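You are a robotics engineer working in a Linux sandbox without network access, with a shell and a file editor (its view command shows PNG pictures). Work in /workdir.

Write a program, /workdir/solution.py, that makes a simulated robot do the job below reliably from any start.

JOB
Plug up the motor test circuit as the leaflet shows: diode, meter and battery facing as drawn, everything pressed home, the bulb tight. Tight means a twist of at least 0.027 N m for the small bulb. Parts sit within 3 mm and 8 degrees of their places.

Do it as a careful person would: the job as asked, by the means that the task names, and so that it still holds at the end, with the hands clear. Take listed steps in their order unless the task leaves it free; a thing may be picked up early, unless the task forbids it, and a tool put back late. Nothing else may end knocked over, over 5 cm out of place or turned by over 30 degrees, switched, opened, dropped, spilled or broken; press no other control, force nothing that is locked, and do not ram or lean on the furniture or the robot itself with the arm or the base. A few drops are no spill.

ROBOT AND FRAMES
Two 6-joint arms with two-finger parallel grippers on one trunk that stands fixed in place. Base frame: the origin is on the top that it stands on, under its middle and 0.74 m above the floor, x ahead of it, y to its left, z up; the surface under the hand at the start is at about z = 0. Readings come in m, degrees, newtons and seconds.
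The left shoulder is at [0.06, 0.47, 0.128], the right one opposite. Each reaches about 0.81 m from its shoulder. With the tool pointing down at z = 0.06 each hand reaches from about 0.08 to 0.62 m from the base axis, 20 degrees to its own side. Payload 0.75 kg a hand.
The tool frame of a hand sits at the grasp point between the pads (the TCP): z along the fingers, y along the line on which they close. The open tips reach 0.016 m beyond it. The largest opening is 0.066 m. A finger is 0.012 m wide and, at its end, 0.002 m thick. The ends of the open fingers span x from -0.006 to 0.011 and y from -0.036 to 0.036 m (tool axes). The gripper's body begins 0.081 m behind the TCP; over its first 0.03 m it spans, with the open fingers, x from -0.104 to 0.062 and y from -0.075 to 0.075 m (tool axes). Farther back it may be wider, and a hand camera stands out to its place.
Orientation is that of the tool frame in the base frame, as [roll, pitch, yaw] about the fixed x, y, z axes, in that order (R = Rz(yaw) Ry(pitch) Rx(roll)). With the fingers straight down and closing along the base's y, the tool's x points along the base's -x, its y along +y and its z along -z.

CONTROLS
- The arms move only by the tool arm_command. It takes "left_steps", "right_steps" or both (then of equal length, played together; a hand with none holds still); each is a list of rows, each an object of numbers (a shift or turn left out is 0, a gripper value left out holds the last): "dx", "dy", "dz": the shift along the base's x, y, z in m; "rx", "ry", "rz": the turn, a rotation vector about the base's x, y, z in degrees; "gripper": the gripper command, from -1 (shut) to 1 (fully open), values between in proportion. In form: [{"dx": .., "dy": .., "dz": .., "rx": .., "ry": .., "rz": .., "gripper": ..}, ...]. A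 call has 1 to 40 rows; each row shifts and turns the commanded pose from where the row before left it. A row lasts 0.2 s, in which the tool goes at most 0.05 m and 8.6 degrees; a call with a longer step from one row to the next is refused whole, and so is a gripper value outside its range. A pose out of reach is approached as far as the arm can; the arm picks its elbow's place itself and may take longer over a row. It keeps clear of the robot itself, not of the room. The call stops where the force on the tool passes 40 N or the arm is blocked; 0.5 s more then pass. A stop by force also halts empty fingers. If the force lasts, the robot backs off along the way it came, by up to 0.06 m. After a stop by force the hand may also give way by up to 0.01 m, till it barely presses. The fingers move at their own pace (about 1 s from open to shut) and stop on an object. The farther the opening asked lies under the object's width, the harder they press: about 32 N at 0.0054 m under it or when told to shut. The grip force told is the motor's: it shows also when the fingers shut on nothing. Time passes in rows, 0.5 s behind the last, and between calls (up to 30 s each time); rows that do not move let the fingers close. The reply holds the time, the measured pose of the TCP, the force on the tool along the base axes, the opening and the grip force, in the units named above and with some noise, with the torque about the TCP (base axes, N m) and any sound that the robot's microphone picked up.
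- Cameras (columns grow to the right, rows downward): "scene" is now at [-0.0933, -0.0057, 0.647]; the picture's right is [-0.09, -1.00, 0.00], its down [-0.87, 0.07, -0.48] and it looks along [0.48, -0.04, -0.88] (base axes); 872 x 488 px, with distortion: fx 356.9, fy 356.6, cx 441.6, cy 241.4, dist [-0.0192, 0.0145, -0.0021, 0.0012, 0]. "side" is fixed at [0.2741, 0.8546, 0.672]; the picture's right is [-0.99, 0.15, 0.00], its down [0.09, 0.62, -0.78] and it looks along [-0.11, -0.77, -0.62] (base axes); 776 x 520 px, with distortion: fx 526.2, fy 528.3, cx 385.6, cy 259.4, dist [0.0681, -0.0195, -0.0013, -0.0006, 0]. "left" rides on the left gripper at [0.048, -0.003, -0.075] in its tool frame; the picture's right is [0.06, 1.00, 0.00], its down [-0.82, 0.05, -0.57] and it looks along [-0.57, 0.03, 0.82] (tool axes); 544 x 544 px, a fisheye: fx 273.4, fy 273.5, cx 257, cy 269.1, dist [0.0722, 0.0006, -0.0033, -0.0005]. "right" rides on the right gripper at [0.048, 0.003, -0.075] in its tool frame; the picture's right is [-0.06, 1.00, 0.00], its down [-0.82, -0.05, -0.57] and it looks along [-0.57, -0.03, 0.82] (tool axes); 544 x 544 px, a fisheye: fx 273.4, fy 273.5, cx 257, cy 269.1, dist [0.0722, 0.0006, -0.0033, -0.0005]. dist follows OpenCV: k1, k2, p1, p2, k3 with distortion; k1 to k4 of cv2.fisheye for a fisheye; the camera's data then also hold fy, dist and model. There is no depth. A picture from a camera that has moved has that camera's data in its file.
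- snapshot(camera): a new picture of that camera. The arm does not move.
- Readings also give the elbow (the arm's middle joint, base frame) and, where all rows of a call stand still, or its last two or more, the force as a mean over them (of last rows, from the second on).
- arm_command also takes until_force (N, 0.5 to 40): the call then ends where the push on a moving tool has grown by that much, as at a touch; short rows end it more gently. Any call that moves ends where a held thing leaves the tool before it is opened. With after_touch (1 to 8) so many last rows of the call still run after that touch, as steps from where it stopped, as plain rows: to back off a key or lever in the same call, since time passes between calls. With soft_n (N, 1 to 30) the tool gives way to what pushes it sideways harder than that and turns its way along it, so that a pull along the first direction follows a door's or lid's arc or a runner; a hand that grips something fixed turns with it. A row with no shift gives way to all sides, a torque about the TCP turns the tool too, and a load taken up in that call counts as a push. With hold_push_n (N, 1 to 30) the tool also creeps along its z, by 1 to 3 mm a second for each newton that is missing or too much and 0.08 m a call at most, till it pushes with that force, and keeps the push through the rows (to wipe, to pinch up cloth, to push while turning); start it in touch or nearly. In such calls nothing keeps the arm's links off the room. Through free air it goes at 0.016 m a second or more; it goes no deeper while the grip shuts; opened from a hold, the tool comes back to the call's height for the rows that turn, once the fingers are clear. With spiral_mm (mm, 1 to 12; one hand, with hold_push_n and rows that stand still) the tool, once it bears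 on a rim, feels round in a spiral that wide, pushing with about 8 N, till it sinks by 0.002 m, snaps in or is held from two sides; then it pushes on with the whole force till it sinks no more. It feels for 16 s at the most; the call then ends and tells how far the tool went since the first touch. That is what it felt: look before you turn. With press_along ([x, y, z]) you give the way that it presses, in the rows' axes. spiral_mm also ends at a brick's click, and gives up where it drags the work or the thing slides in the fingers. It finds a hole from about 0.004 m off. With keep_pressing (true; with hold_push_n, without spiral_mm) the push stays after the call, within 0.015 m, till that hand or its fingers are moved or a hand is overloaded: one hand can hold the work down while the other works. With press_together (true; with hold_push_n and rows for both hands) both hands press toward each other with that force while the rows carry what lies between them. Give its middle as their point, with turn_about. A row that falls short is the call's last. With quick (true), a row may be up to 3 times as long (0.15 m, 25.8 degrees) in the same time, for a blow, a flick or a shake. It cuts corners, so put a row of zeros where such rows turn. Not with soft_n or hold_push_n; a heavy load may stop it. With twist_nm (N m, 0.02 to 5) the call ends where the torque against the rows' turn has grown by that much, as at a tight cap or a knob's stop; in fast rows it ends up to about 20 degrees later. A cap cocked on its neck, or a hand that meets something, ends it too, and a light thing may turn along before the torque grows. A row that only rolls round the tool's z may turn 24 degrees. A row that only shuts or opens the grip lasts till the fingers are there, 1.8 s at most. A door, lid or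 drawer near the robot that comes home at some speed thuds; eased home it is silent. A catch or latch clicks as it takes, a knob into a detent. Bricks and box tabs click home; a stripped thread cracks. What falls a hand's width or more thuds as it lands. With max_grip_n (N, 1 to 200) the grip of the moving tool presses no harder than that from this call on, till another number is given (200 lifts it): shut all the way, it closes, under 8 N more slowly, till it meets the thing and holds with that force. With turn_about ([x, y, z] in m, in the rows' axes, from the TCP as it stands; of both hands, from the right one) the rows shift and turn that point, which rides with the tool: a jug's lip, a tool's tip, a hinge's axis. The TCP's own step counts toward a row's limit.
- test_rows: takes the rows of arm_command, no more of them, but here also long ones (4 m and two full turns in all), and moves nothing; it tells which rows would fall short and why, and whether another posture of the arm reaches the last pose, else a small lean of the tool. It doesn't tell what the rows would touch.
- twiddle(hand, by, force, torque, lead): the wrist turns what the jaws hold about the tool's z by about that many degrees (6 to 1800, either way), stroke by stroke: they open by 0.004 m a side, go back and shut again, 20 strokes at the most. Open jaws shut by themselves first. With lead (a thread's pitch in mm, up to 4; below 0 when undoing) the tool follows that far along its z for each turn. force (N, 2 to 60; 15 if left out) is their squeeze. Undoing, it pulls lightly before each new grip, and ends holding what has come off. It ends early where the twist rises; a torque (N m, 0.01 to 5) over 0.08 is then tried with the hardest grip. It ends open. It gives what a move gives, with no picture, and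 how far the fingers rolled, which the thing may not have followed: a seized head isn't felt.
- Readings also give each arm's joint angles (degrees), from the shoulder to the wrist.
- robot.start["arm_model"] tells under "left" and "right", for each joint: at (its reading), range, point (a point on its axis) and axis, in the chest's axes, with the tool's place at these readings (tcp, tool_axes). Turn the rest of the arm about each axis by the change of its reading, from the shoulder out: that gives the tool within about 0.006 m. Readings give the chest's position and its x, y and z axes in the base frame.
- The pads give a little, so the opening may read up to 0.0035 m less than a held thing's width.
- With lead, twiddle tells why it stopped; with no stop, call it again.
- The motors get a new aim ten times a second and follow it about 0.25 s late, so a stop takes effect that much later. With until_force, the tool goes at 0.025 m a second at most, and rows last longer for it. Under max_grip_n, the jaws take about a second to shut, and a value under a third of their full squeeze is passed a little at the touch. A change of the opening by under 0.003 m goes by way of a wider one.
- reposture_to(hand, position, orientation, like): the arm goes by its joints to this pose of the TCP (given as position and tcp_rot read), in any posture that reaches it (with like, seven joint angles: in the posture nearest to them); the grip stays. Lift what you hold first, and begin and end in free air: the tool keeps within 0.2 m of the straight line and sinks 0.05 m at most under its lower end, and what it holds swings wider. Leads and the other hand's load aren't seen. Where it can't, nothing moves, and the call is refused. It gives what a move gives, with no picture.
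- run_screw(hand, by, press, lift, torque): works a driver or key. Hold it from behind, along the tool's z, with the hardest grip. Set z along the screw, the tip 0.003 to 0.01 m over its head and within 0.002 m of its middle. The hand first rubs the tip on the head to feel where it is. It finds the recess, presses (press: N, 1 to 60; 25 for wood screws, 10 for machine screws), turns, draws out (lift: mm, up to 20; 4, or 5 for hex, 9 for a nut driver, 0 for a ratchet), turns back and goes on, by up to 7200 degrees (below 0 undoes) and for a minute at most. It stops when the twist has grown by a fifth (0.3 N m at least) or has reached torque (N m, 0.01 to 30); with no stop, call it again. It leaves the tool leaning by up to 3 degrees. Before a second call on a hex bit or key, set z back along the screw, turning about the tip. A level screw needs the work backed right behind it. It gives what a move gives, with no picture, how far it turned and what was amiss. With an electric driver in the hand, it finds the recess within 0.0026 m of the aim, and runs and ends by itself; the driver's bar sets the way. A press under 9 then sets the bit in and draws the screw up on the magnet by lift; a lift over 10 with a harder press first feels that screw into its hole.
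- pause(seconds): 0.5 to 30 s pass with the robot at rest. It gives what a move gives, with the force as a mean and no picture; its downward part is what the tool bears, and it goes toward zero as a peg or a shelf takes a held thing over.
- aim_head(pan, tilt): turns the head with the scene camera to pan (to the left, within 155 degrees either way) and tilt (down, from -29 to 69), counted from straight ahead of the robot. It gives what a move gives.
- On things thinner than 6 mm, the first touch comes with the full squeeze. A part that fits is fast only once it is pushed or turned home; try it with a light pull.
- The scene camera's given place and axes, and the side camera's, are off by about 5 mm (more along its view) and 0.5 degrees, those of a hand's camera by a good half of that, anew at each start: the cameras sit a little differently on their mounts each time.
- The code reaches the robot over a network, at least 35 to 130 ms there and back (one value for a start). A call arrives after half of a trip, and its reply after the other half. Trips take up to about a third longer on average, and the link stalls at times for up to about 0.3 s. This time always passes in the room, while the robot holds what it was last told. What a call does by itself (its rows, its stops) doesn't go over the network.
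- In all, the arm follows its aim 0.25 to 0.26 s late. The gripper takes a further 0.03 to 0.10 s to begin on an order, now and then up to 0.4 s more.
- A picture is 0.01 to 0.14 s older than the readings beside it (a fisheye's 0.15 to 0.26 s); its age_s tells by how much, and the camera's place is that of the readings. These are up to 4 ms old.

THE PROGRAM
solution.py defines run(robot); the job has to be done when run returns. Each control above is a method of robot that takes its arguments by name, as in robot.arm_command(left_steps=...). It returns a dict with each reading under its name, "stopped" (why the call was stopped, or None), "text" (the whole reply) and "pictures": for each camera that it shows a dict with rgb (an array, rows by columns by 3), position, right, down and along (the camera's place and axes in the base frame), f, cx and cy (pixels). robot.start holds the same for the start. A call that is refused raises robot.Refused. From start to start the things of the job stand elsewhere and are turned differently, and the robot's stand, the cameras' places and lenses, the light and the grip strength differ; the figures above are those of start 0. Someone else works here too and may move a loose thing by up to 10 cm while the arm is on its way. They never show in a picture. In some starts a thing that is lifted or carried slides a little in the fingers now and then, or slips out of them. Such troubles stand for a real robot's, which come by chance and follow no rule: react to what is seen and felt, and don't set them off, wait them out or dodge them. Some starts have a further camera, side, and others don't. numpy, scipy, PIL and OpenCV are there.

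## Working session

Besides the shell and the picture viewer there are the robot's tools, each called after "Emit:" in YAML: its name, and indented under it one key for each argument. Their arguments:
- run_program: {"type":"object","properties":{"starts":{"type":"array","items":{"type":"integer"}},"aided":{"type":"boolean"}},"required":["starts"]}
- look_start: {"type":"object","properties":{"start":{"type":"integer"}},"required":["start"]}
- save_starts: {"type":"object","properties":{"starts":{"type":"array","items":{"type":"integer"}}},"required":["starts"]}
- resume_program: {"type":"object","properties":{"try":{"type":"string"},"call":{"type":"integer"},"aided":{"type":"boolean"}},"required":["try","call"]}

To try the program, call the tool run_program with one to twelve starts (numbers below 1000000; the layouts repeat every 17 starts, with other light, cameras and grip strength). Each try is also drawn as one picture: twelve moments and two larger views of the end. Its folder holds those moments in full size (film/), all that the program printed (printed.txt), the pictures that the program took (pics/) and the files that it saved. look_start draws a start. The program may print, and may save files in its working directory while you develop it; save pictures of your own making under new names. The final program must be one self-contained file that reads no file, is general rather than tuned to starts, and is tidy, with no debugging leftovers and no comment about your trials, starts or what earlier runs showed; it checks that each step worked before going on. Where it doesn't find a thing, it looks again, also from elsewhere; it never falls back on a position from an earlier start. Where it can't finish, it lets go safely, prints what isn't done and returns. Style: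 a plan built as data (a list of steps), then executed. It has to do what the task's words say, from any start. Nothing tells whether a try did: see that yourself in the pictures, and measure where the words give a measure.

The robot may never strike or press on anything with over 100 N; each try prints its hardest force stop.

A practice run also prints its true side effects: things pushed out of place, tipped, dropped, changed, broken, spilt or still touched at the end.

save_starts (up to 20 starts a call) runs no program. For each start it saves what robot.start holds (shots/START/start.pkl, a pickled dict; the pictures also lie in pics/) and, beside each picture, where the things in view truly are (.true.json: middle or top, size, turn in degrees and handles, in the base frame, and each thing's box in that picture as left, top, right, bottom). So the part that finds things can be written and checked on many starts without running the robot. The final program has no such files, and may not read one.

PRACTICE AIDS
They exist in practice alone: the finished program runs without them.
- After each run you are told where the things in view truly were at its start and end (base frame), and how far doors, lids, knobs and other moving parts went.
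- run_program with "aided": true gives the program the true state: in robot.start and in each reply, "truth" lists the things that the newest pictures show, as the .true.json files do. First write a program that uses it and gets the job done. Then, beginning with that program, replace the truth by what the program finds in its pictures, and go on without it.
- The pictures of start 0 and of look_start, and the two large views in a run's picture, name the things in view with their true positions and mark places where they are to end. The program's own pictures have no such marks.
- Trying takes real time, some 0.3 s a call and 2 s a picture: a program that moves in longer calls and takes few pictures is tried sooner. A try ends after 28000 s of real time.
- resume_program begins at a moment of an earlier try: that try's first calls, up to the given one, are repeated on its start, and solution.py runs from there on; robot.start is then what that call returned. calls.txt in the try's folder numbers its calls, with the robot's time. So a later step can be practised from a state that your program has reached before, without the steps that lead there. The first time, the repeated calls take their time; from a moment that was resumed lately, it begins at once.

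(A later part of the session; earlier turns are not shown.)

```bash
cd /workdir/dev; cat src/35_hand* src/40_vision*
```

```text
# ---------------------------------------------------------------- the hands

WIDEST = 66 * MM
TIP = np.array([2.75, 0, 16]) * MM
TIP_WIDTH = 11.5 * MM


def finger(side):
    """A finger in the tool's frame, with the hand shut: a wedge that grows from its tip."""
    sections = ((-45, -10, 23, 24), (16, -3, 8.5, 2))
    wedge = stack(*[(rectangle(high - low, thick, (low + high) / 2, side * thick / 2), z)
                    for z, low, high, thick in sections])
    return Body(wedge, box(46, 26, -81, -42, x=11, y=side * 13), spacing=4 * MM)


FINGERS = {side: finger(side) for side in (-1, 1)}
PALM = Body(box(70, 150, -125, -78, x=5), box(106, 56, -135, -78, x=-53), box(34, 36, -110, -65, x=47),
            box(90, 90, -235, -125), spacing=14 * MM)
LIMB = Body(box(70, 70, 40, 335), spacing=35 * MM)


def finger_solid(opening):
    return joined([body.at(shift(side * opening / 2 * Y)) for side, body in FINGERS.items()])


def hand_solid(opening):
    return joined([finger_solid(opening), PALM])


def finger_cloud(opening):
    return np.vstack([body.cloud + side * opening / 2 * Y for side, body in FINGERS.items()])


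def hand_cloud(opening):
    return np.vstack([finger_cloud(opening), PALM.cloud])


# ---------------------------------------------------------------- pictures

# Means of log(red / green), log(blue / green) and log(brightness / the board's), then the
# spreads in saturation, in hue and in brightness.
COLOURS = {
    "black": ((0.015, -0.01, -1.14), (0.08, 0.025, 0.23)),
    "white": ((0.005, -0.01, -0.03), (0.05, 0.02, 0.27)),
    "steel": ((0.005, -0.01, -0.45), (0.1, 0.04, 0.36)),
    "brass": ((0.12, -0.33, -0.52), (0.08, 0.03, 0.36)),
    "cream": ((0.03, -0.12, -0.17), (0.04, 0.018, 0.26)),
    "blue": ((-0.3, 0.36, -0.85), (0.16, 0.04, 0.26)),
    "purple": ((0.21, 0.42, -0.8), (0.13, 0.04, 0.3)),
    "green": ((-0.44, -0.33, -0.75), (0.15, 0.06, 0.24)),
    "lime": ((-0.55, -0.46, -0.58), (0.11, 0.035, 0.22)),
    "teal": ((-0.47, 0.0, -0.65), (0.16, 0.05, 0.24)),
    "yellow": ((0.18, -0.82, -0.58), (0.18, 0.04, 0.25)),
    "red": ((0.68, -0.06, -0.96), (0.18, 0.06, 0.3)),
    "orange": ((0.54, -0.39, -0.6), (0.13, 0.04, 0.24)),
    "label": ((0.49, -0.38, -0.54), (0.28, 0.07, 0.3)),
}


def tones(rgb):
    red, green, blue = np.log(np.moveaxis(rgb, -1, 0) + 0.07)
    return np.stack([red - green, blue - green, np.log(rgb.mean(-1) + 0.07)], -1)


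def density(tone, colour):
    mean, spread = (np.float32(v) for v in COLOURS[colour])
    c, s = unit(mean[:2])
    squares = np.sum(((tone - mean) @ np.float32([[c, -s, 0], [s, c, 0], [0, 0, 1]]) / spread) ** 2, -1)
    return (1 + squares / 8) ** -5.5 / (14 * spread.prod())


def commonness(tone, around):
    """How common each pixel's colour is among the pixels around."""
    low, step, count = np.array([-1.1, -1.3, -2.2]), np.array([0.04, 0.04, 0.06]), 56
    cells = np.clip((tone - low) / step, 0, count - 1).astype(int) @ [count * count, count, 1]
    tally = np.bincount(cells[around], minlength=count ** 3).reshape((count,) * 3).astype(np.float32)
    return np.float32(gaussian_filter(tally, 0.7).ravel()[cells] / max(around.sum(), 1) / step.prod() + 0.3)


def colour_odds(tone, usual, colour):
    return np.float32(np.minimum(np.log(density(tone, colour) / usual + 0.05), 3))


def sample(image, places):
    """The image's values at these (column, row) places."""
    rows = np.float32(places).reshape(len(places), -1, 2)
    return cv2.remap(image, rows, None, cv2.INTER_LINEAR).reshape(places.shape[:-1] + image.shape[2:])


class View:
    """A picture, the pose of its camera and the solids that may be in the way of it."""

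    def __init__(self, picture, camera, white, blockers=(), slack=0.7 * MM):
        self.rgb, self.camera, self.white = picture["rgb"], camera, np.float32(white)
        self.blockers, self.slack = blockers, slack
        self.focus = np.array([picture["f"], picture.get("fy", picture["f"])])
        self.centre = np.array([picture["cx"], picture["cy"]])
        self.bend = np.r_[picture.get("dist", ()), np.zeros(5)]
        self.fisheye = picture.get("model") == "fisheye"

    @property
    def eye(self):
        return self.camera[:3, 3]

    def pixels(self, points, camera=None):
        x, y, z = np.moveaxis(apply(inverse(self.camera if camera is None else camera), points), -1, 0)
        k = self.bend
        if self.fisheye:
            radius = np.maximum(np.hypot(x, y), 1e-9)
            off = np.arctan2(radius, z)
            gain = off * np.polyval([k[3], k[2], k[1], k[0], 1], off * off) / radius
            u, v = x * gain, y * gain
        else:
            x, y = x / np.maximum(z, 1e-3), y / np.maximum(z, 1e-3)
            square = x * x + y * y
            gain = np.polyval([k[4], k[1], k[0], 1], square)
            u = x * gain + 2 * k[2] * x * y + k[3] * (square + 2 * x * x)
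            v = y * gain + 2 * k[3] * x * y + k[2] * (square + 2 * y * y)
        return np.stack([u, v], -1) * self.focus + self.centre

    def shows(self, points, margin=1.0 * MM):
        """Whether the points lie in the picture with nothing known in front of them."""
        pixels = self.pixels(points)
        free = np.all((pixels > 3) & (pixels < np.array(self.rgb.shape[1::-1]) - 4), -1)
        free &= unit(points - self.eye) @ self.camera[:3, 2] > np.cos((53 if self.fisheye else 60) * DEG)
        for solid in self.blockers:
            free &= solid.hits(self.eye, points, margin).min(-1) > 1
        return free

    def colours(self, points):
        """The colours seen at a grid of points, the board's white being 1."""
        return cv2.remap(self.rgb, self.pixels(points).astype(np.float32), None, cv2.INTER_CUBIC) / self.white

    def grid_shows(self, points, stride, margin=2 * MM):
        free = self.shows(points[stride // 2::stride, stride // 2::stride], margin).astype(np.uint8)
        return cv2.resize(free, points.shape[1::-1], interpolation=cv2.INTER_NEAREST) > 0


class Patch:
    """The part of a view round a point, as a plain camera aimed at that point would show it."""
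    PITCH = 0.33 * MM

    def __init__(self, view, point, radius):
        self.view = view
        self.frame = pose(axes_from(point - view.eye, view.camera[:3, 1]), view.eye)
        depth = np.linalg.norm(point - view.eye)
        self.focus = depth / self.PITCH
        self.half = int((radius + 22 * MM) / self.PITCH)
        steps = np.arange(-self.half, self.half + 1) * self.PITCH
        across, down = np.meshgrid(steps, steps)
        points = apply(self.frame, np.stack([across, down, np.full_like(down, depth)], -1))
        rgb = view.colours(points)
        self.light = cv2.GaussianBlur(rgb ** 2.2, (0, 0), 0.7)
        self.free = view.grid_shows(points, 5)
        self.tone = tones(cv2.GaussianBlur(rgb, (0, 0), 1.0))
        self.usual = commonness(self.tone, self.free & (np.hypot(across, down) > radius + 3 * MM))
        self.known = {}

    def odds(self, colour):
        """For each pixel, the log odds that it shows this colour and not the surroundings."""
        if colour not in self.known:
            self.known[colour] = colour_odds(self.tone, self.usual, colour) * self.free
        return self.known[colour]

    @cached_property
    def edge_odds(self):
        """For eight directions, one image under the other: the log odds of an edge near each pixel."""
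        light = cv2.GaussianBlur(self.light, (0, 0), 0.8)
        gx, gy = (cv2.Sobel(light, cv2.CV_32F, *order, scale=0.25) for order in ((1, 0), (0, 1)))
        slope = np.sqrt(np.sum(gx * gx + gy * gy, -1))
        way = 0.5 * np.arctan2(2 * np.sum(gx * gy, -1), np.sum(gx * gx - gy * gy, -1))
        here = np.indices(slope.shape)[::-1].transpose(1, 2, 0)
        step = np.stack([np.cos(way), np.sin(way)], -1)
        peak = (slope >= sample(slope, here + step)) & (slope > sample(slope, here - step))
        contrast = slope / (2.6 * light.mean(-1) + 0.05)
        strength = peak * contrast ** 2 / (contrast ** 2 + 0.1 ** 2)
        near = [cv2.GaussianBlur(np.float32(strength * np.cos(way - k * np.pi / 8) ** 12), (0, 0), 2.6) for k in range(8)]
        return np.vstack([np.log(0.3 + 5 * np.minimum(6.5 * n, 1)) * self.free for n in near])

    def blobs(self, kind):
        """For each pixel, how much of the part's chief colours lies round it."""
        odds = np.maximum.reduce([self.odds(colour) for colour in kind.chief_colours])
        return cv2.GaussianBlur(np.clip(odds, -1, 2), (0, 0), kind.girth / 3 / self.PITCH)

    def pixels(self, local):
        return local[..., :2] * (float(self.focus) / local[..., 2:]) + self.half


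# ---------------------------------------------------------------- measuring a part

def quick_scores(body, patches, rotations, places, moves=np.zeros((1, 3)), edges=True, stride=1):
    """How well the body agrees with the pictures, for many poses and many shifts of each."""
    points, _, piece, _ = (a[::stride] for a in body.skin)
    colours = body.colours[piece]
    scores = np.zeros((len(rotations), len(moves)), np.float32)
    for patch in patches:
        toward = np.einsum("nji,nj->ni", rotations, patch.view.eye - places) - body.middle
        sight = np.argmax(toward @ SIGHTS.T, 1)
        local = inverse(patch.frame)
        turned, origins = np.float32(local[:3, :3] @ rotations).transpose(0, 2, 1), np.float32(apply(local, places))
        slides = np.float32(patch.pixels(origins.mean(0) + moves @ local[:3, :3].T) - patch.pixels(origins.mean(0)))
        pixels = patch.pixels(np.float32(points) @ turned + origins[:, None])
        areas = 0.06 * stride * body.exposure[sight, ::stride]
        layers = [(patch.odds(c), pixels[:, colours == c], areas[:, colours == c]) for c in set(colours)]
        if edges:
            sketch = body.sketches[sight]
            pixels = patch.pixels(sketch[..., :3] @ turned + origins[:, None])
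            out = sketch[..., 3:6] @ turned
            pixels[..., 1] += np.round(np.arctan2(out[..., 1], out[..., 0]) * 8 / np.pi) % 8 * len(patch.free)
            layers.append((patch.edge_odds, pixels, sketch[..., 6]))
        for image, pixels, weights in layers:
            for i, slide in enumerate(slides):
                scores[:, i] += np.einsum("ij,ij->i", sample(image, pixels + slide), weights)
    return scores / len(patches)


class Outline:
    """The edges that a body in a given pose shows in a patch, and the edges found near them."""

    def __init__(self, body, place, patch, offset, reach):
        self.patch = patch
        outline = body.outline(apply(inverse(place), patch.view.eye))
        shown = patch.view.shows(apply(place, outline[0]))
        self.points, out, self.rim, self.length, self.colour = (a[shown] for a in outline)
        if shown.any():
            self.search(place, out, offset, reach)

    def search(self, place, out, offset, reach):
        patch = self.patch
        local = inverse(patch.frame) @ place
        self.start = patch.pixels(apply(local, self.points)) + offset
        along = patch.pixels(apply(local, self.points + 0.3 * MM * out)) + offset - self.start
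        self.normal = unit(along)
        steps = np.arange(-reach - 2, reach + 3)
        lines = self.start[:, None] + steps[:, None] * self.normal[:, None]
        side = self.normal[:, None, ::-1] * [1, -1]
        light = sum(sample(patch.light, lines + k * side) for k in (-1.5, 0, 1.5)) / 3
        slope = np.linalg.norm(light[:, 2:] - light[:, :-2], axis=-1)
        before, here, after = slope[:, :-2], slope[:, 1:-1], slope[:, 2:]
        peak = (here >= before) & (here > after)
        self.places = steps[2:-2] + peak * (before - after) / np.minimum(2 * (before - 2 * here + after), -1e-9)
        contrast = here / (2.6 * light[:, 2:-2].mean(-1) + 0.05)
        self.strength = peak * contrast ** 2 / (contrast ** 2 + np.where(self.rim, 0.12, 0.08)[:, None] ** 2)
        for colour in set(self.colour):
            these = self.colour == colour
            chance = 1 / (1 + np.exp(-sample(patch.odds(colour), lines[these])))
            inside, outside = chance[:, :-4], chance[:, 4:]
            fitting = np.where(self.rim[these, None], (0.15 + inside) * (1.3 - outside), inside * outside)
            self.strength[these] *= np.minimum(fitting, 1) if colour not in ("steel", "label") else 0.3 + 0.5 * fitting

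    def misses(self, place, offset):
        """How far each edge found lies from the body's edge, in pixels, and the body's points."""
        seen = apply(inverse(self.patch.frame) @ place, self.points)
        now = np.sum((self.patch.pixels(seen) + offset - self.start) * self.normal, 1)
        return self.places - now[:, None], seen

    def pull(self, place, offset, blur, pivot):
        """Rows of the least squares problem in a shift and a turn about the pivot."""
        misses, seen = self.misses(place, offset)
        weights = self.strength * np.exp(-0.5 * (misses / blur) ** 2)
        total = weights.sum(1)
        target = (weights * misses).sum(1) / (total + 1e-9)
        gradient = np.c_[self.normal, -np.sum(self.normal * seen[:, :2], 1) / seen[:, 2]]
        gradient = (gradient * self.patch.focus / seen[:, 2:]) @ self.patch.frame[:3, :3].T
        rows = np.c_[gradient, np.cross(apply(place, self.points) - pivot, gradient), self.normal]
        return rows, target, total / (total + 0.15) * self.length * np.where(self.rim, 1, 0.5) / (blur ** 2 * 2)

    def support(self, place, offset):
        """The log odds that these edges are there, and the share of the outline that was found."""
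        misses, _ = self.misses(place, offset)
        found = np.max(self.strength * np.exp(-0.5 * (misses / 1.3) ** 2), 1)
        floor = np.where(self.rim & ~np.isin(self.colour, ("steel", "label")), 0.25, 0.6)
        rim = self.length * self.rim
        return self.length @ np.log(floor + 5 * found), rim @ np.minimum(found / 0.3, 1), rim.sum()


@dataclass
class Fit:
    place: np.ndarray
    score: float = -np.inf
    share: float = 0.0
    length: float = 0.0


LOOSE = np.diag(np.r_[[1 / (8 * MM)] * 3, [1 / (25 * DEG)] * 3] ** 2)
COARSE = ((14, (6, 5, 4)), (9, (3.5, 3, 2.2)))
FINE = ((6, (2.2, 1.8, 1.4)), (4, (1.2, 1.0, 1.0)))


def fit_edges(kind, patches, place, stages=COARSE + FINE, belief=None):
    """Draws a pose onto the edges in the pictures.  A belief is a pose and its firmness."""
    body = kind.body
    expected, firmness = belief or (place, LOOSE)
    offsets = np.zeros((len(patches), 2))
    size = 6 + offsets.size
    outlines = []
    for reach, blurs in stages:
        outlines = [(i, Outline(body, place, patch, offsets[i], reach)) for i, patch in enumerate(patches)]
        outlines = [(i, outline) for i, outline in outlines if len(outline.points)]
        for blur in blurs:
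            pivot = apply(place, kind.core)
            error = np.r_[apply(expected, kind.core) - pivot, turn_vector(expected @ inverse(place))]
            normal, right = np.zeros((size, size)), np.zeros(size)
            normal[:6, :6], right[:6] = firmness, firmness @ error
            for i, patch in enumerate(patches):
                own = [6 + 2 * i, 7 + 2 * i]
                normal[own, own] = (Patch.PITCH / patch.view.slack) ** 2
                right[own] = -normal[own, own] * offsets[i]
            for i, outline in outlines:
                rows, target, weight = outline.pull(place, offsets[i], blur, pivot)
                own = np.r_[:6, 6 + 2 * i, 7 + 2 * i]
                normal[np.ix_(own, own)] += rows.T * weight @ rows
                right[own] += rows.T * weight @ target
            step = np.linalg.solve(normal, right)
            place = shift(pivot) @ nudge(step[:6]) @ shift(-pivot) @ place
            offsets += step[6:].reshape(-1, 2)
    if not outlines:
        return Fit(place)
    odds, found, length = np.sum([outline.support(place, offsets[i]) for i, outline in outlines], 0)
    strain = sum(np.sum((o * Patch.PITCH / p.view.slack) ** 2) for o, p in zip(offsets, patches))
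    colours = quick_scores(body, patches, place[None, :3, :3], place[None, :3, 3], edges=False)[0, 0]
    return Fit(place, (odds - 2 * strain) / len(patches) + colours, found / max(length, 1), length / len(patches))


def alike(kind, a, b, limit):
    """Whether two rotations differ by less than the limit, but for the part's symmetry."""
    if not kind.symmetry:
        return a[:3, 2] @ b[:3, 2] > np.cos(limit)
    return any(angle(a, b[:3, :3] @ turn(2 * np.pi * i / kind.symmetry * Z)) < limit for i in range(kind.symmetry))


def floor_cost(kind, place):
    """A penalty for a pose in which the part would sink into the bench or float above it."""
    gap = FIXTURE.gaps(apply(place, kind.body.corners)).min()
    return min(1.2 * max(abs(gap) / MM - 2, 0) ** 2, 60)


def floors_near(point):
    """The heights of the surfaces that a part near this point may lie on."""
    spots = point * [1, 1, 0] + lattice([-0.015, 0, 0.015], [-0.015, 0, 0.015], [0])
    return {round(1 - FIXTURE.hits(spot + Z, spot[None]).min(), 4) for spot in spots}


def best_shifts(kind, patches, rotations, places, moves):
    scores = quick_scores(kind.body, patches, rotations, places, moves, stride=3)
    return rotations, places + moves[scores.argmax(1)], scores.max(1)


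def distinct(kind, rotations, places, scores, count):
    starts = []
    for i in np.argsort(-scores):
        if not any(alike(kind, rotations[i], start, 24 * DEG) for start in starts):
            starts.append(pose(rotations[i], places[i]))
        if len(starts) == count:
            break
    return starts


def settled(kind, patches, fit):
    """The fit with the part flat on the bench, if the pictures allow that."""
    ups = kind.resting[:, 2]
    up = unit(fit.place[2, :3] * [1, 1, 0]) if not kind.symmetry and abs(fit.place[2, 2]) < 0.3 else \
        ups[np.argmax(ups @ fit.place[2, :3])]
    core = apply(fit.place, kind.core)
    flat = shift(core) @ pose(turn(np.cross(fit.place[:3, :3] @ up, Z))) @ shift(-core) @ fit.place
    gap = min((apply(flat, kind.body.corners)[:, 2].min() - floor for floor in floors_near(core)), key=abs)
    if up @ fit.place[2, :3] < np.cos(14 * DEG) or abs(gap) > 7 * MM:
        return fit
    flat = shift(-gap * Z) @ flat
    level = fit_edges(kind, patches, flat, COARSE[1:] + FINE, (flat, firmness(np.eye(4), (8, 8, 0.25), (0.3, 0.3, 25))))
    level.score += 20
    return max(fit, level, key=lambda f: f.score)


def resting_poses(kind, patches, point, steps):
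    """For each way in which the part can lie flat near the point: its rotation, best place and score."""
    lowest = np.min(kind.body.corners @ kind.resting[:, 2].T, 0)
    found = []
    for floor in floors_near(point):
        places = np.c_[point[:2] - (kind.resting @ kind.core)[:, :2], floor - lowest]
        found.append(best_shifts(kind, patches, kind.resting, places, lattice(steps, steps, [0])))
    return [np.concatenate(column) for column in zip(*found)]


def search_pose(kind, views, point):
    """The best fit of a part that lies somewhere near this point in any attitude."""
    core = kind.core
    patches = [Patch(view, point, kind.reach) for view in views]
    steps = np.arange(-12, 13, 2) * MM
    starts = distinct(kind, *resting_poses(kind, patches, point, steps), 6)
    points = point + lattice(steps, steps, steps)
    points = points[FIXTURE.gaps(points) > 3 * MM]
    blob = points[np.argmax(sum(sample(p.blobs(kind), p.pixels(apply(inverse(p.frame), points))) for p in patches))]
    rotations, places = kind.attitudes, blob - kind.attitudes @ core
    for keep, step in ((500, 3.5 * MM), (150, 2.5 * MM), (None, 1.2 * MM)):
        moves = step * (lattice(*[[-1, 0, 1]] * 3) if len(rotations) < 600 else np.r_[np.eye(3), -np.eye(3), [0 * Z]])
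        rotations, places, scores = best_shifts(kind, patches, rotations, places, moves)
        best = np.argsort(-scores)[:keep]
        rotations, places, scores = rotations[best], places[best], scores[best]
    starts += distinct(kind, rotations, places, scores, 6)
    fits = [fit_edges(kind, patches, start, COARSE[1:] + FINE) for start in starts]
    best = max(fits, key=lambda fit: fit.score - floor_cost(kind, fit.place))
    quarters = [turn(k * 90 * DEG * axis) for axis in np.eye(3) for k in (1, 2, 3)]
    fits += [fit_edges(kind, patches, best.place @ shift(core) @ pose(q) @ shift(-core)) for q in quarters
             if not alike(kind, np.eye(3), q, DEG)]
    fits = sorted(fits, key=lambda fit: floor_cost(kind, fit.place) - fit.score)[:6]
    fits = [settled(kind, patches, fit) for fit in fits]
    for fit in fits:
        fit.score -= floor_cost(kind, fit.place)
    return max(fits, key=lambda fit: fit.score)


def firmness(frame, shifts, turns):
    """The firmness of a belief with these spreads, in mm and degrees, along the axes of a frame."""
    axes = np.kron(np.eye(2), frame[:3, :3])
    return axes @ np.diag(1 / np.r_[np.multiply(shifts, MM), np.multiply(turns, DEG)] ** 2) @ axes.T


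def refit(kind, views, place, firm):
    """The fit of a part that is believed, so firmly, to be in this pose."""
    patches = [Patch(view, apply(place, kind.core), kind.reach) for view in views]
    return fit_edges(kind, patches, place, belief=(place, firm))


def search_grip(kind, view, tool, place):
    """The best fit of a held part that may have slid and turned between the fingers since it had this pose."""
    patches = [Patch(view, apply(place, kind.core), kind.reach + 8 * MM)]
    pivot = tool @ shift(TIP - 6 * MM * Z)
    poses = pivot @ about(Y, np.arange(-60, 61, 6) * DEG) @ inverse(pivot) @ place
    steps = np.arange(-12, 13, 2) * MM
    found = best_shifts(kind, patches, poses[:, :3, :3], poses[:, :3, 3], lattice(steps, [0], steps) @ tool[:3, :3].T)
    firm = firmness(tool, (3, 1, 3), (2, 8, 2))
    fits = [fit_edges(kind, patches, start, belief=(start, firm)) for start in [place, *distinct(kind, *found, 2)]]
    return max(fits, key=lambda fit: fit.score + 10 * (fit is fits[0]))
```

```bash
cd /workdir/dev; cat src/50_arm* src/55_calib*
```

```text
# ---------------------------------------------------------------- the arms

UPPER_ARM, FOREARM, WRIST, BEND = 0.30585, 0.3, 0.1999, 11.227 * DEG
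LOWEST = np.array([-170, -95, 28, -168, 15, -168]) * DEG
HIGHEST = np.array([170, 67, 160, 168, 120, 168]) * DEG
# How far the command must lead each joint to overcome its friction; then, for each metre of
# lever that the arm's weight has on the joint, how much that lead grows and how far the joint sags.
PLAY = np.array([0.13, 0.55, 0.4, 0.12, 0.17, 0.18]) * DEG
BINDING = np.array([0, 0.9, 0, 0, 0, 0]) * DEG
SAG = np.array([0, 2.2, 1.4, 6.0, 1.15, 0]) * DEG
# How far the robot eases the command off after a push.
GIVE = 7 * MM
FULL_ROLL = 162 * DEG


def given_camera(picture):
    return pose(axes_from(picture["along"], np.array(picture["down"])), picture["position"])


class Arm:
    """The geometry of an arm with its calibration, and its state as last read."""

    def __init__(self, hand, start):
        self.hand, self.side = hand, 1 if hand == "right" else -1
        self.shoulder = np.array([0.06, -0.47 * self.side, 0.128])
        self.base, self.offsets = np.eye(4), np.zeros(6)
        self.mount = inverse(self.given_tool(start)) @ given_camera(start["pictures"][hand])
        self.eye, self.white = self.mount, np.full(3, 200.0)
        self.q = self.aim = self.solve(self.given_tool(start))
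        self.load, self.grasp = None, None
        self.read(start)

    def given_tool(self, reply):
        rotation = Rotation.from_euler("xyz", reply[self.hand + "_tcp_rot"], degrees=True)
        return pose(rotation.as_matrix(), reply[self.hand + "_position"])

    def read(self, reply):
        self.note(self.given_tool(reply))
        self.opening, self.squeeze = reply[self.hand + "_opening"], reply[self.hand + "_grasp_force"]

    def note(self, given_tool):
        self.q = self.solve(given_tool)
        self.aim = self.q + np.clip(self.aim - self.q, -self.play(self.q), self.play(self.q))

    def links(self, q):
        """The poses of upper arm, forearm and tool in the robot's base frame."""
        q = np.moveaxis(q, -1, 0)
        upper = shift(self.shoulder) @ about(Z, self.side * q[0]) @ about(Y, q[1] + BEND)
        fore = upper @ shift(UPPER_ARM * Z) @ about(Y, q[2] - BEND)
        wrist = fore @ shift(FOREARM * Z) @ about(Z, self.side * q[3]) @ about(Y, q[4]) @ about(Z, self.side * q[5])
        return upper, fore, wrist @ shift(WRIST * Z)

    def solve(self, tools):
        """The joint angles for these tool poses in the robot's base frame."""
        x, y, z = np.moveaxis(tools[..., :3, 3] - WRIST * tools[..., :3, 2] - self.shoulder, -1, 0)
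        heading = np.arctan2(y, x)
        bend = np.arccos(np.clip((x * x + y * y + z * z - UPPER_ARM ** 2 - FOREARM ** 2) / (2 * UPPER_ARM * FOREARM), -1, 1))
        lean = np.arctan2(np.hypot(x, y), z) - np.arctan2(FOREARM * np.sin(bend), UPPER_ARM + FOREARM * np.cos(bend))
        w = about(Y, -lean - bend) @ about(Z, -heading) @ tools
        return np.stack([self.side * heading, lean - BEND, bend + BEND, self.side * np.arctan2(w[..., 1, 2], w[..., 0, 2]),
                         np.arccos(np.clip(w[..., 2, 2], -1, 1)), self.side * np.arctan2(w[..., 2, 1], -w[..., 2, 0])], -1)

    def tool_at(self, q):
        return self.base @ self.links(q + self.offsets)[2]

    def joints_for(self, tools):
        return self.solve(inverse(self.base) @ tools) - self.offsets

    @property
    def tool(self):
        return self.tool_at(self.q)

    def strain(self, tools):
        """A cost that grows as these poses near the joints' limits or the shoulder; infinite beyond."""
        q = self.joints_for(tools)
        palm = apply(tools, PALM.corners[:24]) - apply(self.base, self.shoulder)
        spare = np.linalg.norm(np.maximum(palm, [-1, -1, 0.037]) - 0.037 * Z, axis=-1).min(-1, keepdims=True)
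        room = np.minimum(q - LOWEST, HIGHEST - q) / (np.array([20, 10, 20, 20, 15, 15]) * DEG)
        room = np.concatenate([room, (spare - 0.1) / 0.04, (spare - 0.1) / 0.04], -1)
        return np.where(room.min(-1) > 0, np.sum(np.maximum(1 - room, 0) ** 2, -1), np.inf)

    def cloud(self, q):
        """Points on the forearm, the hand and its load at each of these joint angles."""
        _, fore, tool = (self.base @ link for link in self.links(q + self.offsets))
        points = [hand_cloud(self.opening)[::4]] + ([apply(self.load.place, self.load.kind.body.corners[::3])] if self.load else [])
        return np.concatenate([apply(fore, LIMB.cloud[::2]), apply(tool, np.vstack(points))], -2)

    def solid(self, q, loaded=True):
        upper, fore, tool = (self.base @ link for link in self.links(q + self.offsets))
        load = [self.load.kind.body.at(tool @ self.load.place)] if self.load and loaded else []
        return joined([LIMB.at(upper), LIMB.at(fore), hand_solid(self.opening).at(tool), *load])

    def levers(self, q):
        _, fore, tool = self.links(q + 1e-5 * np.eye(7, 6))
        heights = tool[:, 2, 3] - 0.12 * tool[:, 2, 2] + 0.8 * fore[:, 2, 3]
        return (heights[6] - heights[:6]) / 1e-5

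    def play(self, q):
        return PLAY + BINDING * np.abs(self.levers(q))

    def command(self, aim):
        """The commanded pose under which the joints sag to the aim."""
        return self.links(aim - SAG * self.levers(aim))[2]

    def slacken(self, rise=0.0):
        """Notes that the robot has made the measured pose the commanded one, and then given way upward."""
        self.aim = self.solve(shift(rise * Z) @ self.links(self.q)[2]) + SAG * self.levers(self.q)

    def rows_to(self, aim):
        a, b = self.command(self.aim), self.command(aim)
        count = int(max(distance(a, b) / 0.049, angle(a, b) / (8.5 * DEG))) + 1
        step = np.r_[b[:3, 3] - a[:3, 3], turn_vector(b @ inverse(a)) / DEG] / count
        self.aim = aim
        return [dict(zip(("dx", "dy", "dz", "rx", "ry", "rz"), step.tolist())) for _ in range(count)]

    def rows_along(self, path):
        """Rows that take the joints along a path; each joint is led by its play."""
        rows = []
        for last, q in zip([self.q, *path], path):
            rows += self.rows_to(q + np.where(np.abs(q - last) > 0.02 * DEG, np.sign(q - last) * self.play(q), self.aim - last))
        return rows


def eased(count):
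    """Shares of a way for so many rows, with a gentle start and end."""
    steps = np.r_[0.5, np.ones(count), 0.5, 0.2]
    return np.cumsum(steps) / steps.sum()


class Rig:
    """The robot's controls, in terms of the bench frame."""

    def __init__(self, robot):
        self.robot = robot
        self.arms = [Arm(hand, robot.start) for hand in HANDS]
        self.snaps = 0

    def other(self, arm):
        return self.arms[arm is self.arms[0]]

    def call(self, control, **arguments):
        try:
            reply = getattr(self.robot, control)(**arguments)
        except self.robot.Refused as refusal:
            raise Setback(f"{control} was refused: {refusal}") from refusal
        for arm in self.arms:
            arm.read(reply)
        self.snaps += "snap" in reply.get("heard", "")
        return reply

    def play(self, arm, rows, **options):
        for first in range(0, len(rows), 40):
            reply = self.call("arm_command", **{arm.hand + "_steps": rows[first:first + 40]}, **options)
            if reply["stopped"] or "out of reach" in reply["text"]:
                arm.slacken()
                raise Setback(f"the {arm.hand} arm was stopped: {reply['stopped'] or 'out of reach'}")
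        return reply

    def run_along(self, arm, path):
        rows = arm.rows_along(path)
        lead = arm.aim - path[-1]
        self.play(arm, rows)
        arm.aim = arm.q + lead

    def follow(self, arm, corners):
        """Moves the joints in straight lines through these joint angles, slowing down at each."""
        shares = np.linspace(0, 1, 9)[1:]
        fine = np.vstack([arm.q] + [a + shares[:, None] * (b - a) for a, b in zip([arm.q, *corners], corners)])
        tools = arm.tool_at(fine)
        rows = np.array([max(distance(a, b) / 0.045, angle(a, b) / (8 * DEG)) for a, b in zip(tools, tools[1:])])
        rows = np.r_[0, np.cumsum(rows + 0.3 * np.isin(np.arange(len(rows)) % 8, (0, 7)))]
        self.run_along(arm, np.array([np.interp(eased(int(rows[-1])) * rows[-1], rows, joint) for joint in fine.T]).T)

    def glide(self, arm, goal, pace=15 * MM):
        """Moves the tool in a straight line, by about the pace in each row."""
        start = arm.tool
        rows = max(distance(start, goal) / pace, angle(start, goal) / (6 * DEG))
        tools = np.array([between(start, goal, share) for share in (eased(int(rows)) if rows > 0.7 else [1])])
        path = arm.joints_for(tools)
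        if np.abs(np.diff([arm.q, *path], axis=0)).max() > 40 * DEG or path[:, 2].min() < BEND + DEG:
            raise Setback(f"the {arm.hand} arm cannot go there in a straight line")
        self.run_along(arm, path)

    def approach(self, arm, goal, way, distances=(12 * MM, 4 * MM, 0), within=1.1 * MM):
        """Comes up to a pose along a direction, in stages of which each mends the error of the last."""
        for short in distances:
            self.glide(arm, shift(-short * way) @ goal, 10 * MM)
        for _ in range(3):
            if distance(arm.tool, shift(-distances[-1] * way) @ goal) > within:
                self.glide(arm, shift(-distances[-1] * way) @ goal)

    def bear_down(self, arm, push, rows=({"dx": 0},) * 12, **options):
        """Plays the rows while the tool is lowered until it pushes with this force."""
        reply = self.call("arm_command", **{arm.hand + "_steps": list(rows)}, hold_push_n=push,
                          press_along=[0, 0, -1], **options)
        arm.slacken(GIVE if reply["stopped"] else 0)
        return reply

    def wind(self, arm, twist):
        """Rolls the wrist clockwise to its end; tells how far it got and whether the twist stopped it."""
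        start = arm.side * arm.q[5]
        count = int((FULL_ROLL - start) / (10 * DEG))
        row = dict(zip(("rx", "ry", "rz"), (10 * arm.command(arm.aim)[:3, 2]).tolist()))
        reply = self.bear_down(arm, 1.5, [row] * count + [{"dx": 0}], twist_nm=twist)
        return arm.side * arm.q[5] - start, "torque" in (reply["stopped"] or "")

    def spread(self, arm, opening):
        self.play(arm, [{"gripper": float(np.clip(2 * opening / WIDEST - 1, -1, 1))}])

    def shut(self, arm, force):
        """Takes the strain off the joints, so that the hand will not creep, and shuts the fingers."""
        self.play(arm, arm.rows_to(arm.q) + [{"gripper": -1}], max_grip_n=force)

    def look(self, arm, slack=0.7 * MM):
        """A view from the camera of this hand."""
        picture = self.robot.snapshot(camera=arm.hand)["pictures"][arm.hand]
        arm.note(given_camera(picture) @ inverse(arm.mount))
        other = self.other(arm)
        blockers = [finger_solid(arm.opening).at(arm.tool), other.solid(other.q, loaded=False)]
        return View(picture, arm.tool @ arm.eye, arm.white, blockers, slack)


# ---------------------------------------------------------------- calibration

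RINGS = (SOCKETS.reshape(-1, 1, 3) + [9.5 * MM * Y, -9.5 * MM * Y]).reshape(-1, 3)
LANDMARKS = np.vstack([RINGS, (BLOCKS[:, None] + [9.5 * MM * Y, -9.5 * MM * Y]).reshape(-1, 3)])
# How far a camera may truly be from where the calibrated arm puts it.
WOBBLE = np.r_[[0.5 * MM] * 3, [0.12 * DEG] * 3]


def level_grid(centre, half_length, half_width, pitch):
    """Points on a level rectangle: x along the rows and y along the columns."""
    xs, ys = (np.arange(-round(half / pitch), round(half / pitch) + 1) * pitch for half in (half_length, half_width))
    return lattice(xs, ys, [0]).reshape(len(xs), len(ys), 3) + centre


def drawing(points):
    """The print of the board and the holes of the blocks at these points, black being 1."""
    x, y = np.abs(points[..., 0]) / MM, np.abs(points[..., 1]) / MM
    row, socket = np.minimum(x, np.abs(x - 56)), np.abs(np.abs(y - 72) - 36)
    gaps = [np.hypot(row, socket - 9.5) - 4.1, np.maximum.reduce([row - 0.7, 9.5 - socket, y - 142]),
            np.maximum(np.abs(y - 142) - 0.7, x - 56),
            np.hypot(np.abs(np.abs(points[..., 0] / MM - 20) - 35) - 35, np.abs(np.abs(y - 275) - 45) - 9.5) - 2.2]
    return np.float32(np.clip(0.5 - np.min(gaps, 0), 0, 1))


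def ink(view, points):
    """How much darker than its surroundings the picture is at each point of a level grid."""
    grey = np.float32(view.colours(points)[..., :2].mean(-1))
    size = 2 * round(6 * MM / np.linalg.norm(points[1, 0] - points[0, 0])) + 1
    paper = cv2.morphologyEx(cv2.GaussianBlur(grey, (0, 0), 1), cv2.MORPH_CLOSE,
                             cv2.getStructuringElement(cv2.MORPH_ELLIPSE, (size, size)))
    return np.float32(np.clip((1 - grey / np.maximum(paper, 0.01)) / 0.3, 0, 1) * (paper > 0.45 * np.percentile(paper, 90)))


def best_match(image, pattern, method):
    """The shift of the pattern from the image's middle in rows and columns, and how well it matches there."""
    scores = cv2.matchTemplate(image, pattern, method)
    i, j = np.unravel_index(scores.argmax(), scores.shape)
    if not (0 < i < scores.shape[0] - 1 and 0 < j < scores.shape[1] - 1):
        return np.zeros(2), 0.0
    fine = [(a - c) / min(2 * (a - 2 * b + c), -1e-9) for a, b, c in (scores[i - 1:i + 2, j], scores[i, j - 1:j + 2])]
    return np.add([i, j], fine) - np.array(scores.shape) // 2, scores[i, j]


def find_board(view):
    """The bench frame, from a view with its camera in the robot's frame: a white oblong on a dark mat."""
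    inside = np.abs(level_grid(0 * Z, 0.106, 0.166, 2 * MM)[..., :2]) < [0.09, 0.15]
    found = []
    for yaw in np.arange(-24, 25, 2) * DEG:
        frame = shift([0.33, 0, 0]) @ about(Z, yaw)
        points = apply(frame, level_grid(BOARD_TOP * Z, 0.34, 0.46, 2 * MM).reshape(-1, 3)).reshape(341, -1, 3)
        move, score = best_match(np.float32(view.colours(points).min(-1)), np.float32(inside.all(-1)), cv2.TM_CCOEFF_NORMED)
        found.append((score, frame @ shift([*move * 2 * MM, 0])))
    score, frame = max(found, key=lambda item: item[0])
    return frame if score > 0.55 else None


def board_white(view):
    points = level_grid(BOARD_TOP * Z, 0.08, 0.14, 0.01).reshape(-1, 3)
    return sample(view.rgb, view.pixels(points[view.shows(points)]))


def spot_landmarks(view, reach):
    """The landmarks that the view shows within the reach of where they should be, and their pixels."""
    pitch, found = 0.5 * MM, []
    for point in LANDMARKS[np.linalg.norm(LANDMARKS - view.eye, axis=1) < 0.3]:
        half = 7 * MM if point[2] == RINGS[0, 2] else 5 * MM
        if view.shows(level_grid(point, half, half, half).reshape(-1, 3)).all():
            move, score = best_match(ink(view, level_grid(point, half + reach, half + reach, pitch)),
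                                     drawing(level_grid(point, half, half, pitch)), cv2.TM_CCOEFF_NORMED)
            if score > 0.8:
                found.append(np.r_[point, view.pixels(point + [*move * pitch, 0])])
    found = np.reshape(found, (-1, 5))
    return found[:, :3], found[:, 3:]


def placed(view, camera):
    other = copy.copy(view)
    other.camera = camera
    other.blockers = [solid.at(camera @ inverse(view.camera)) for solid in view.blockers]
    return other


def registered(view, reaches, doubt):
    """The view with its camera put where the landmarks show it to be, and those landmarks."""
    better = view
    for reach in reaches:
        points, pixels = spot_landmarks(better, reach)

        def misses(vector):
            return np.r_[(view.pixels(points, view.camera @ nudge(vector)) - pixels).ravel() / 0.3, vector / doubt]
        better = placed(view, view.camera @ nudge(least_squares(misses, np.zeros(6), loss="soft_l1", x_scale=doubt).x))
    good = np.linalg.norm(better.pixels(points) - pixels, axis=1) < 1.0
    return better, points[good], pixels[good]


def roughly_registered(view):
    """The view with its camera shifted so that the print of the whole board falls into place."""
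    seen, meant = ink(view, level_grid(BOARD_TOP * Z, 0.14, 0.2, MM)), drawing(level_grid(BOARD_TOP * Z, 0.09, 0.15, MM))
    move, _ = best_match(cv2.GaussianBlur(seen, (0, 0), 2.5), cv2.GaussianBlur(meant, (0, 0), 2.5), cv2.TM_CCORR)
    return placed(view, shift([*-move * MM, 0]) @ view.camera)


def spot_fingertips(arm, views):
    """The outer corners of the open fingertips in the tool's frame, and their pixels."""
    view = placed(views[0], arm.eye)
    view.rgb = np.max([v.rgb for v in views], 0)
    points, pixels = [], []
    for side in (-1, 1):
        corner = TIP + TIP_WIDTH / 2 * X + side * arm.opening / 2 * Y
        grid = level_grid(corner, 9 * MM, 9 * MM, 0.2 * MM)[:, ::side]
        light = view.colours(grid).mean(-1) ** 2.2
        i, j = np.indices((41, 41)) - 20
        wedge = np.float32(np.clip(np.maximum(-j, i + 0.2 * j) / 2 + 0.5, 0, 1))
        move, score = best_match(np.float32(np.minimum(light, 0.5)), wedge, cv2.TM_CCOEFF_NORMED)
        if score > 0.8:
            points.append(corner)
            pixels.append(view.pixels(corner + 0.2 * MM * np.array([move[0], side * move[1], 0])))
    return np.reshape(points, (-1, 3)), np.reshape(pixels, (-1, 2))


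class Calibration:
    """Fits an arm's stand, the offsets of its joints and the mount of its camera to what that sees."""
    DOUBT = np.r_[0.012, 0.012, 0.0015, [0.005] * 3, 0.04, 0.015, 0.015, [0.04] * 3, [3 * MM] * 3, [0.005] * 3]

    def __init__(self, arm, stand):
        self.arm, self.stand = arm, stand
        self.values, self.sightings = np.zeros(len(self.DOUBT)), []
        self.adopt(self.values)

    def adopt(self, values):
        arm = self.arm
        arm.base = self.stand @ shift(arm.shoulder) @ nudge(values[:6]) @ shift(-arm.shoulder)
        arm.offsets, arm.eye = values[6:12], arm.mount @ nudge(values[12:])

    def add(self, q, view, points, pixels):
        """Takes in landmarks seen at these joint angles, or, with none, points of the hand itself."""
        if len(points):
            slopes = np.array([(view.pixels(points, view.camera @ nudge(step)) - view.pixels(points)).ravel()
                               for step in np.diag(WOBBLE * (q is not None))])
            weights = inverse(np.linalg.cholesky(slopes.T @ slopes + 0.4 ** 2 * np.eye(pixels.size)))
            self.sightings.append((q, view, points, pixels, weights))
            self.values = least_squares(self.misses, self.values, x_scale=self.DOUBT, method="lm", ftol=1e-3).x
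            self.adopt(self.values)

    def misses(self, values):
        self.adopt(values)
        misses = [values / self.DOUBT]
        for q, view, points, pixels, weights in self.sightings:
            camera = self.arm.eye if q is None else self.arm.tool_at(q) @ self.arm.eye
            misses.append(weights @ (view.pixels(points, camera) - pixels).ravel())
        return np.concatenate(misses)
```

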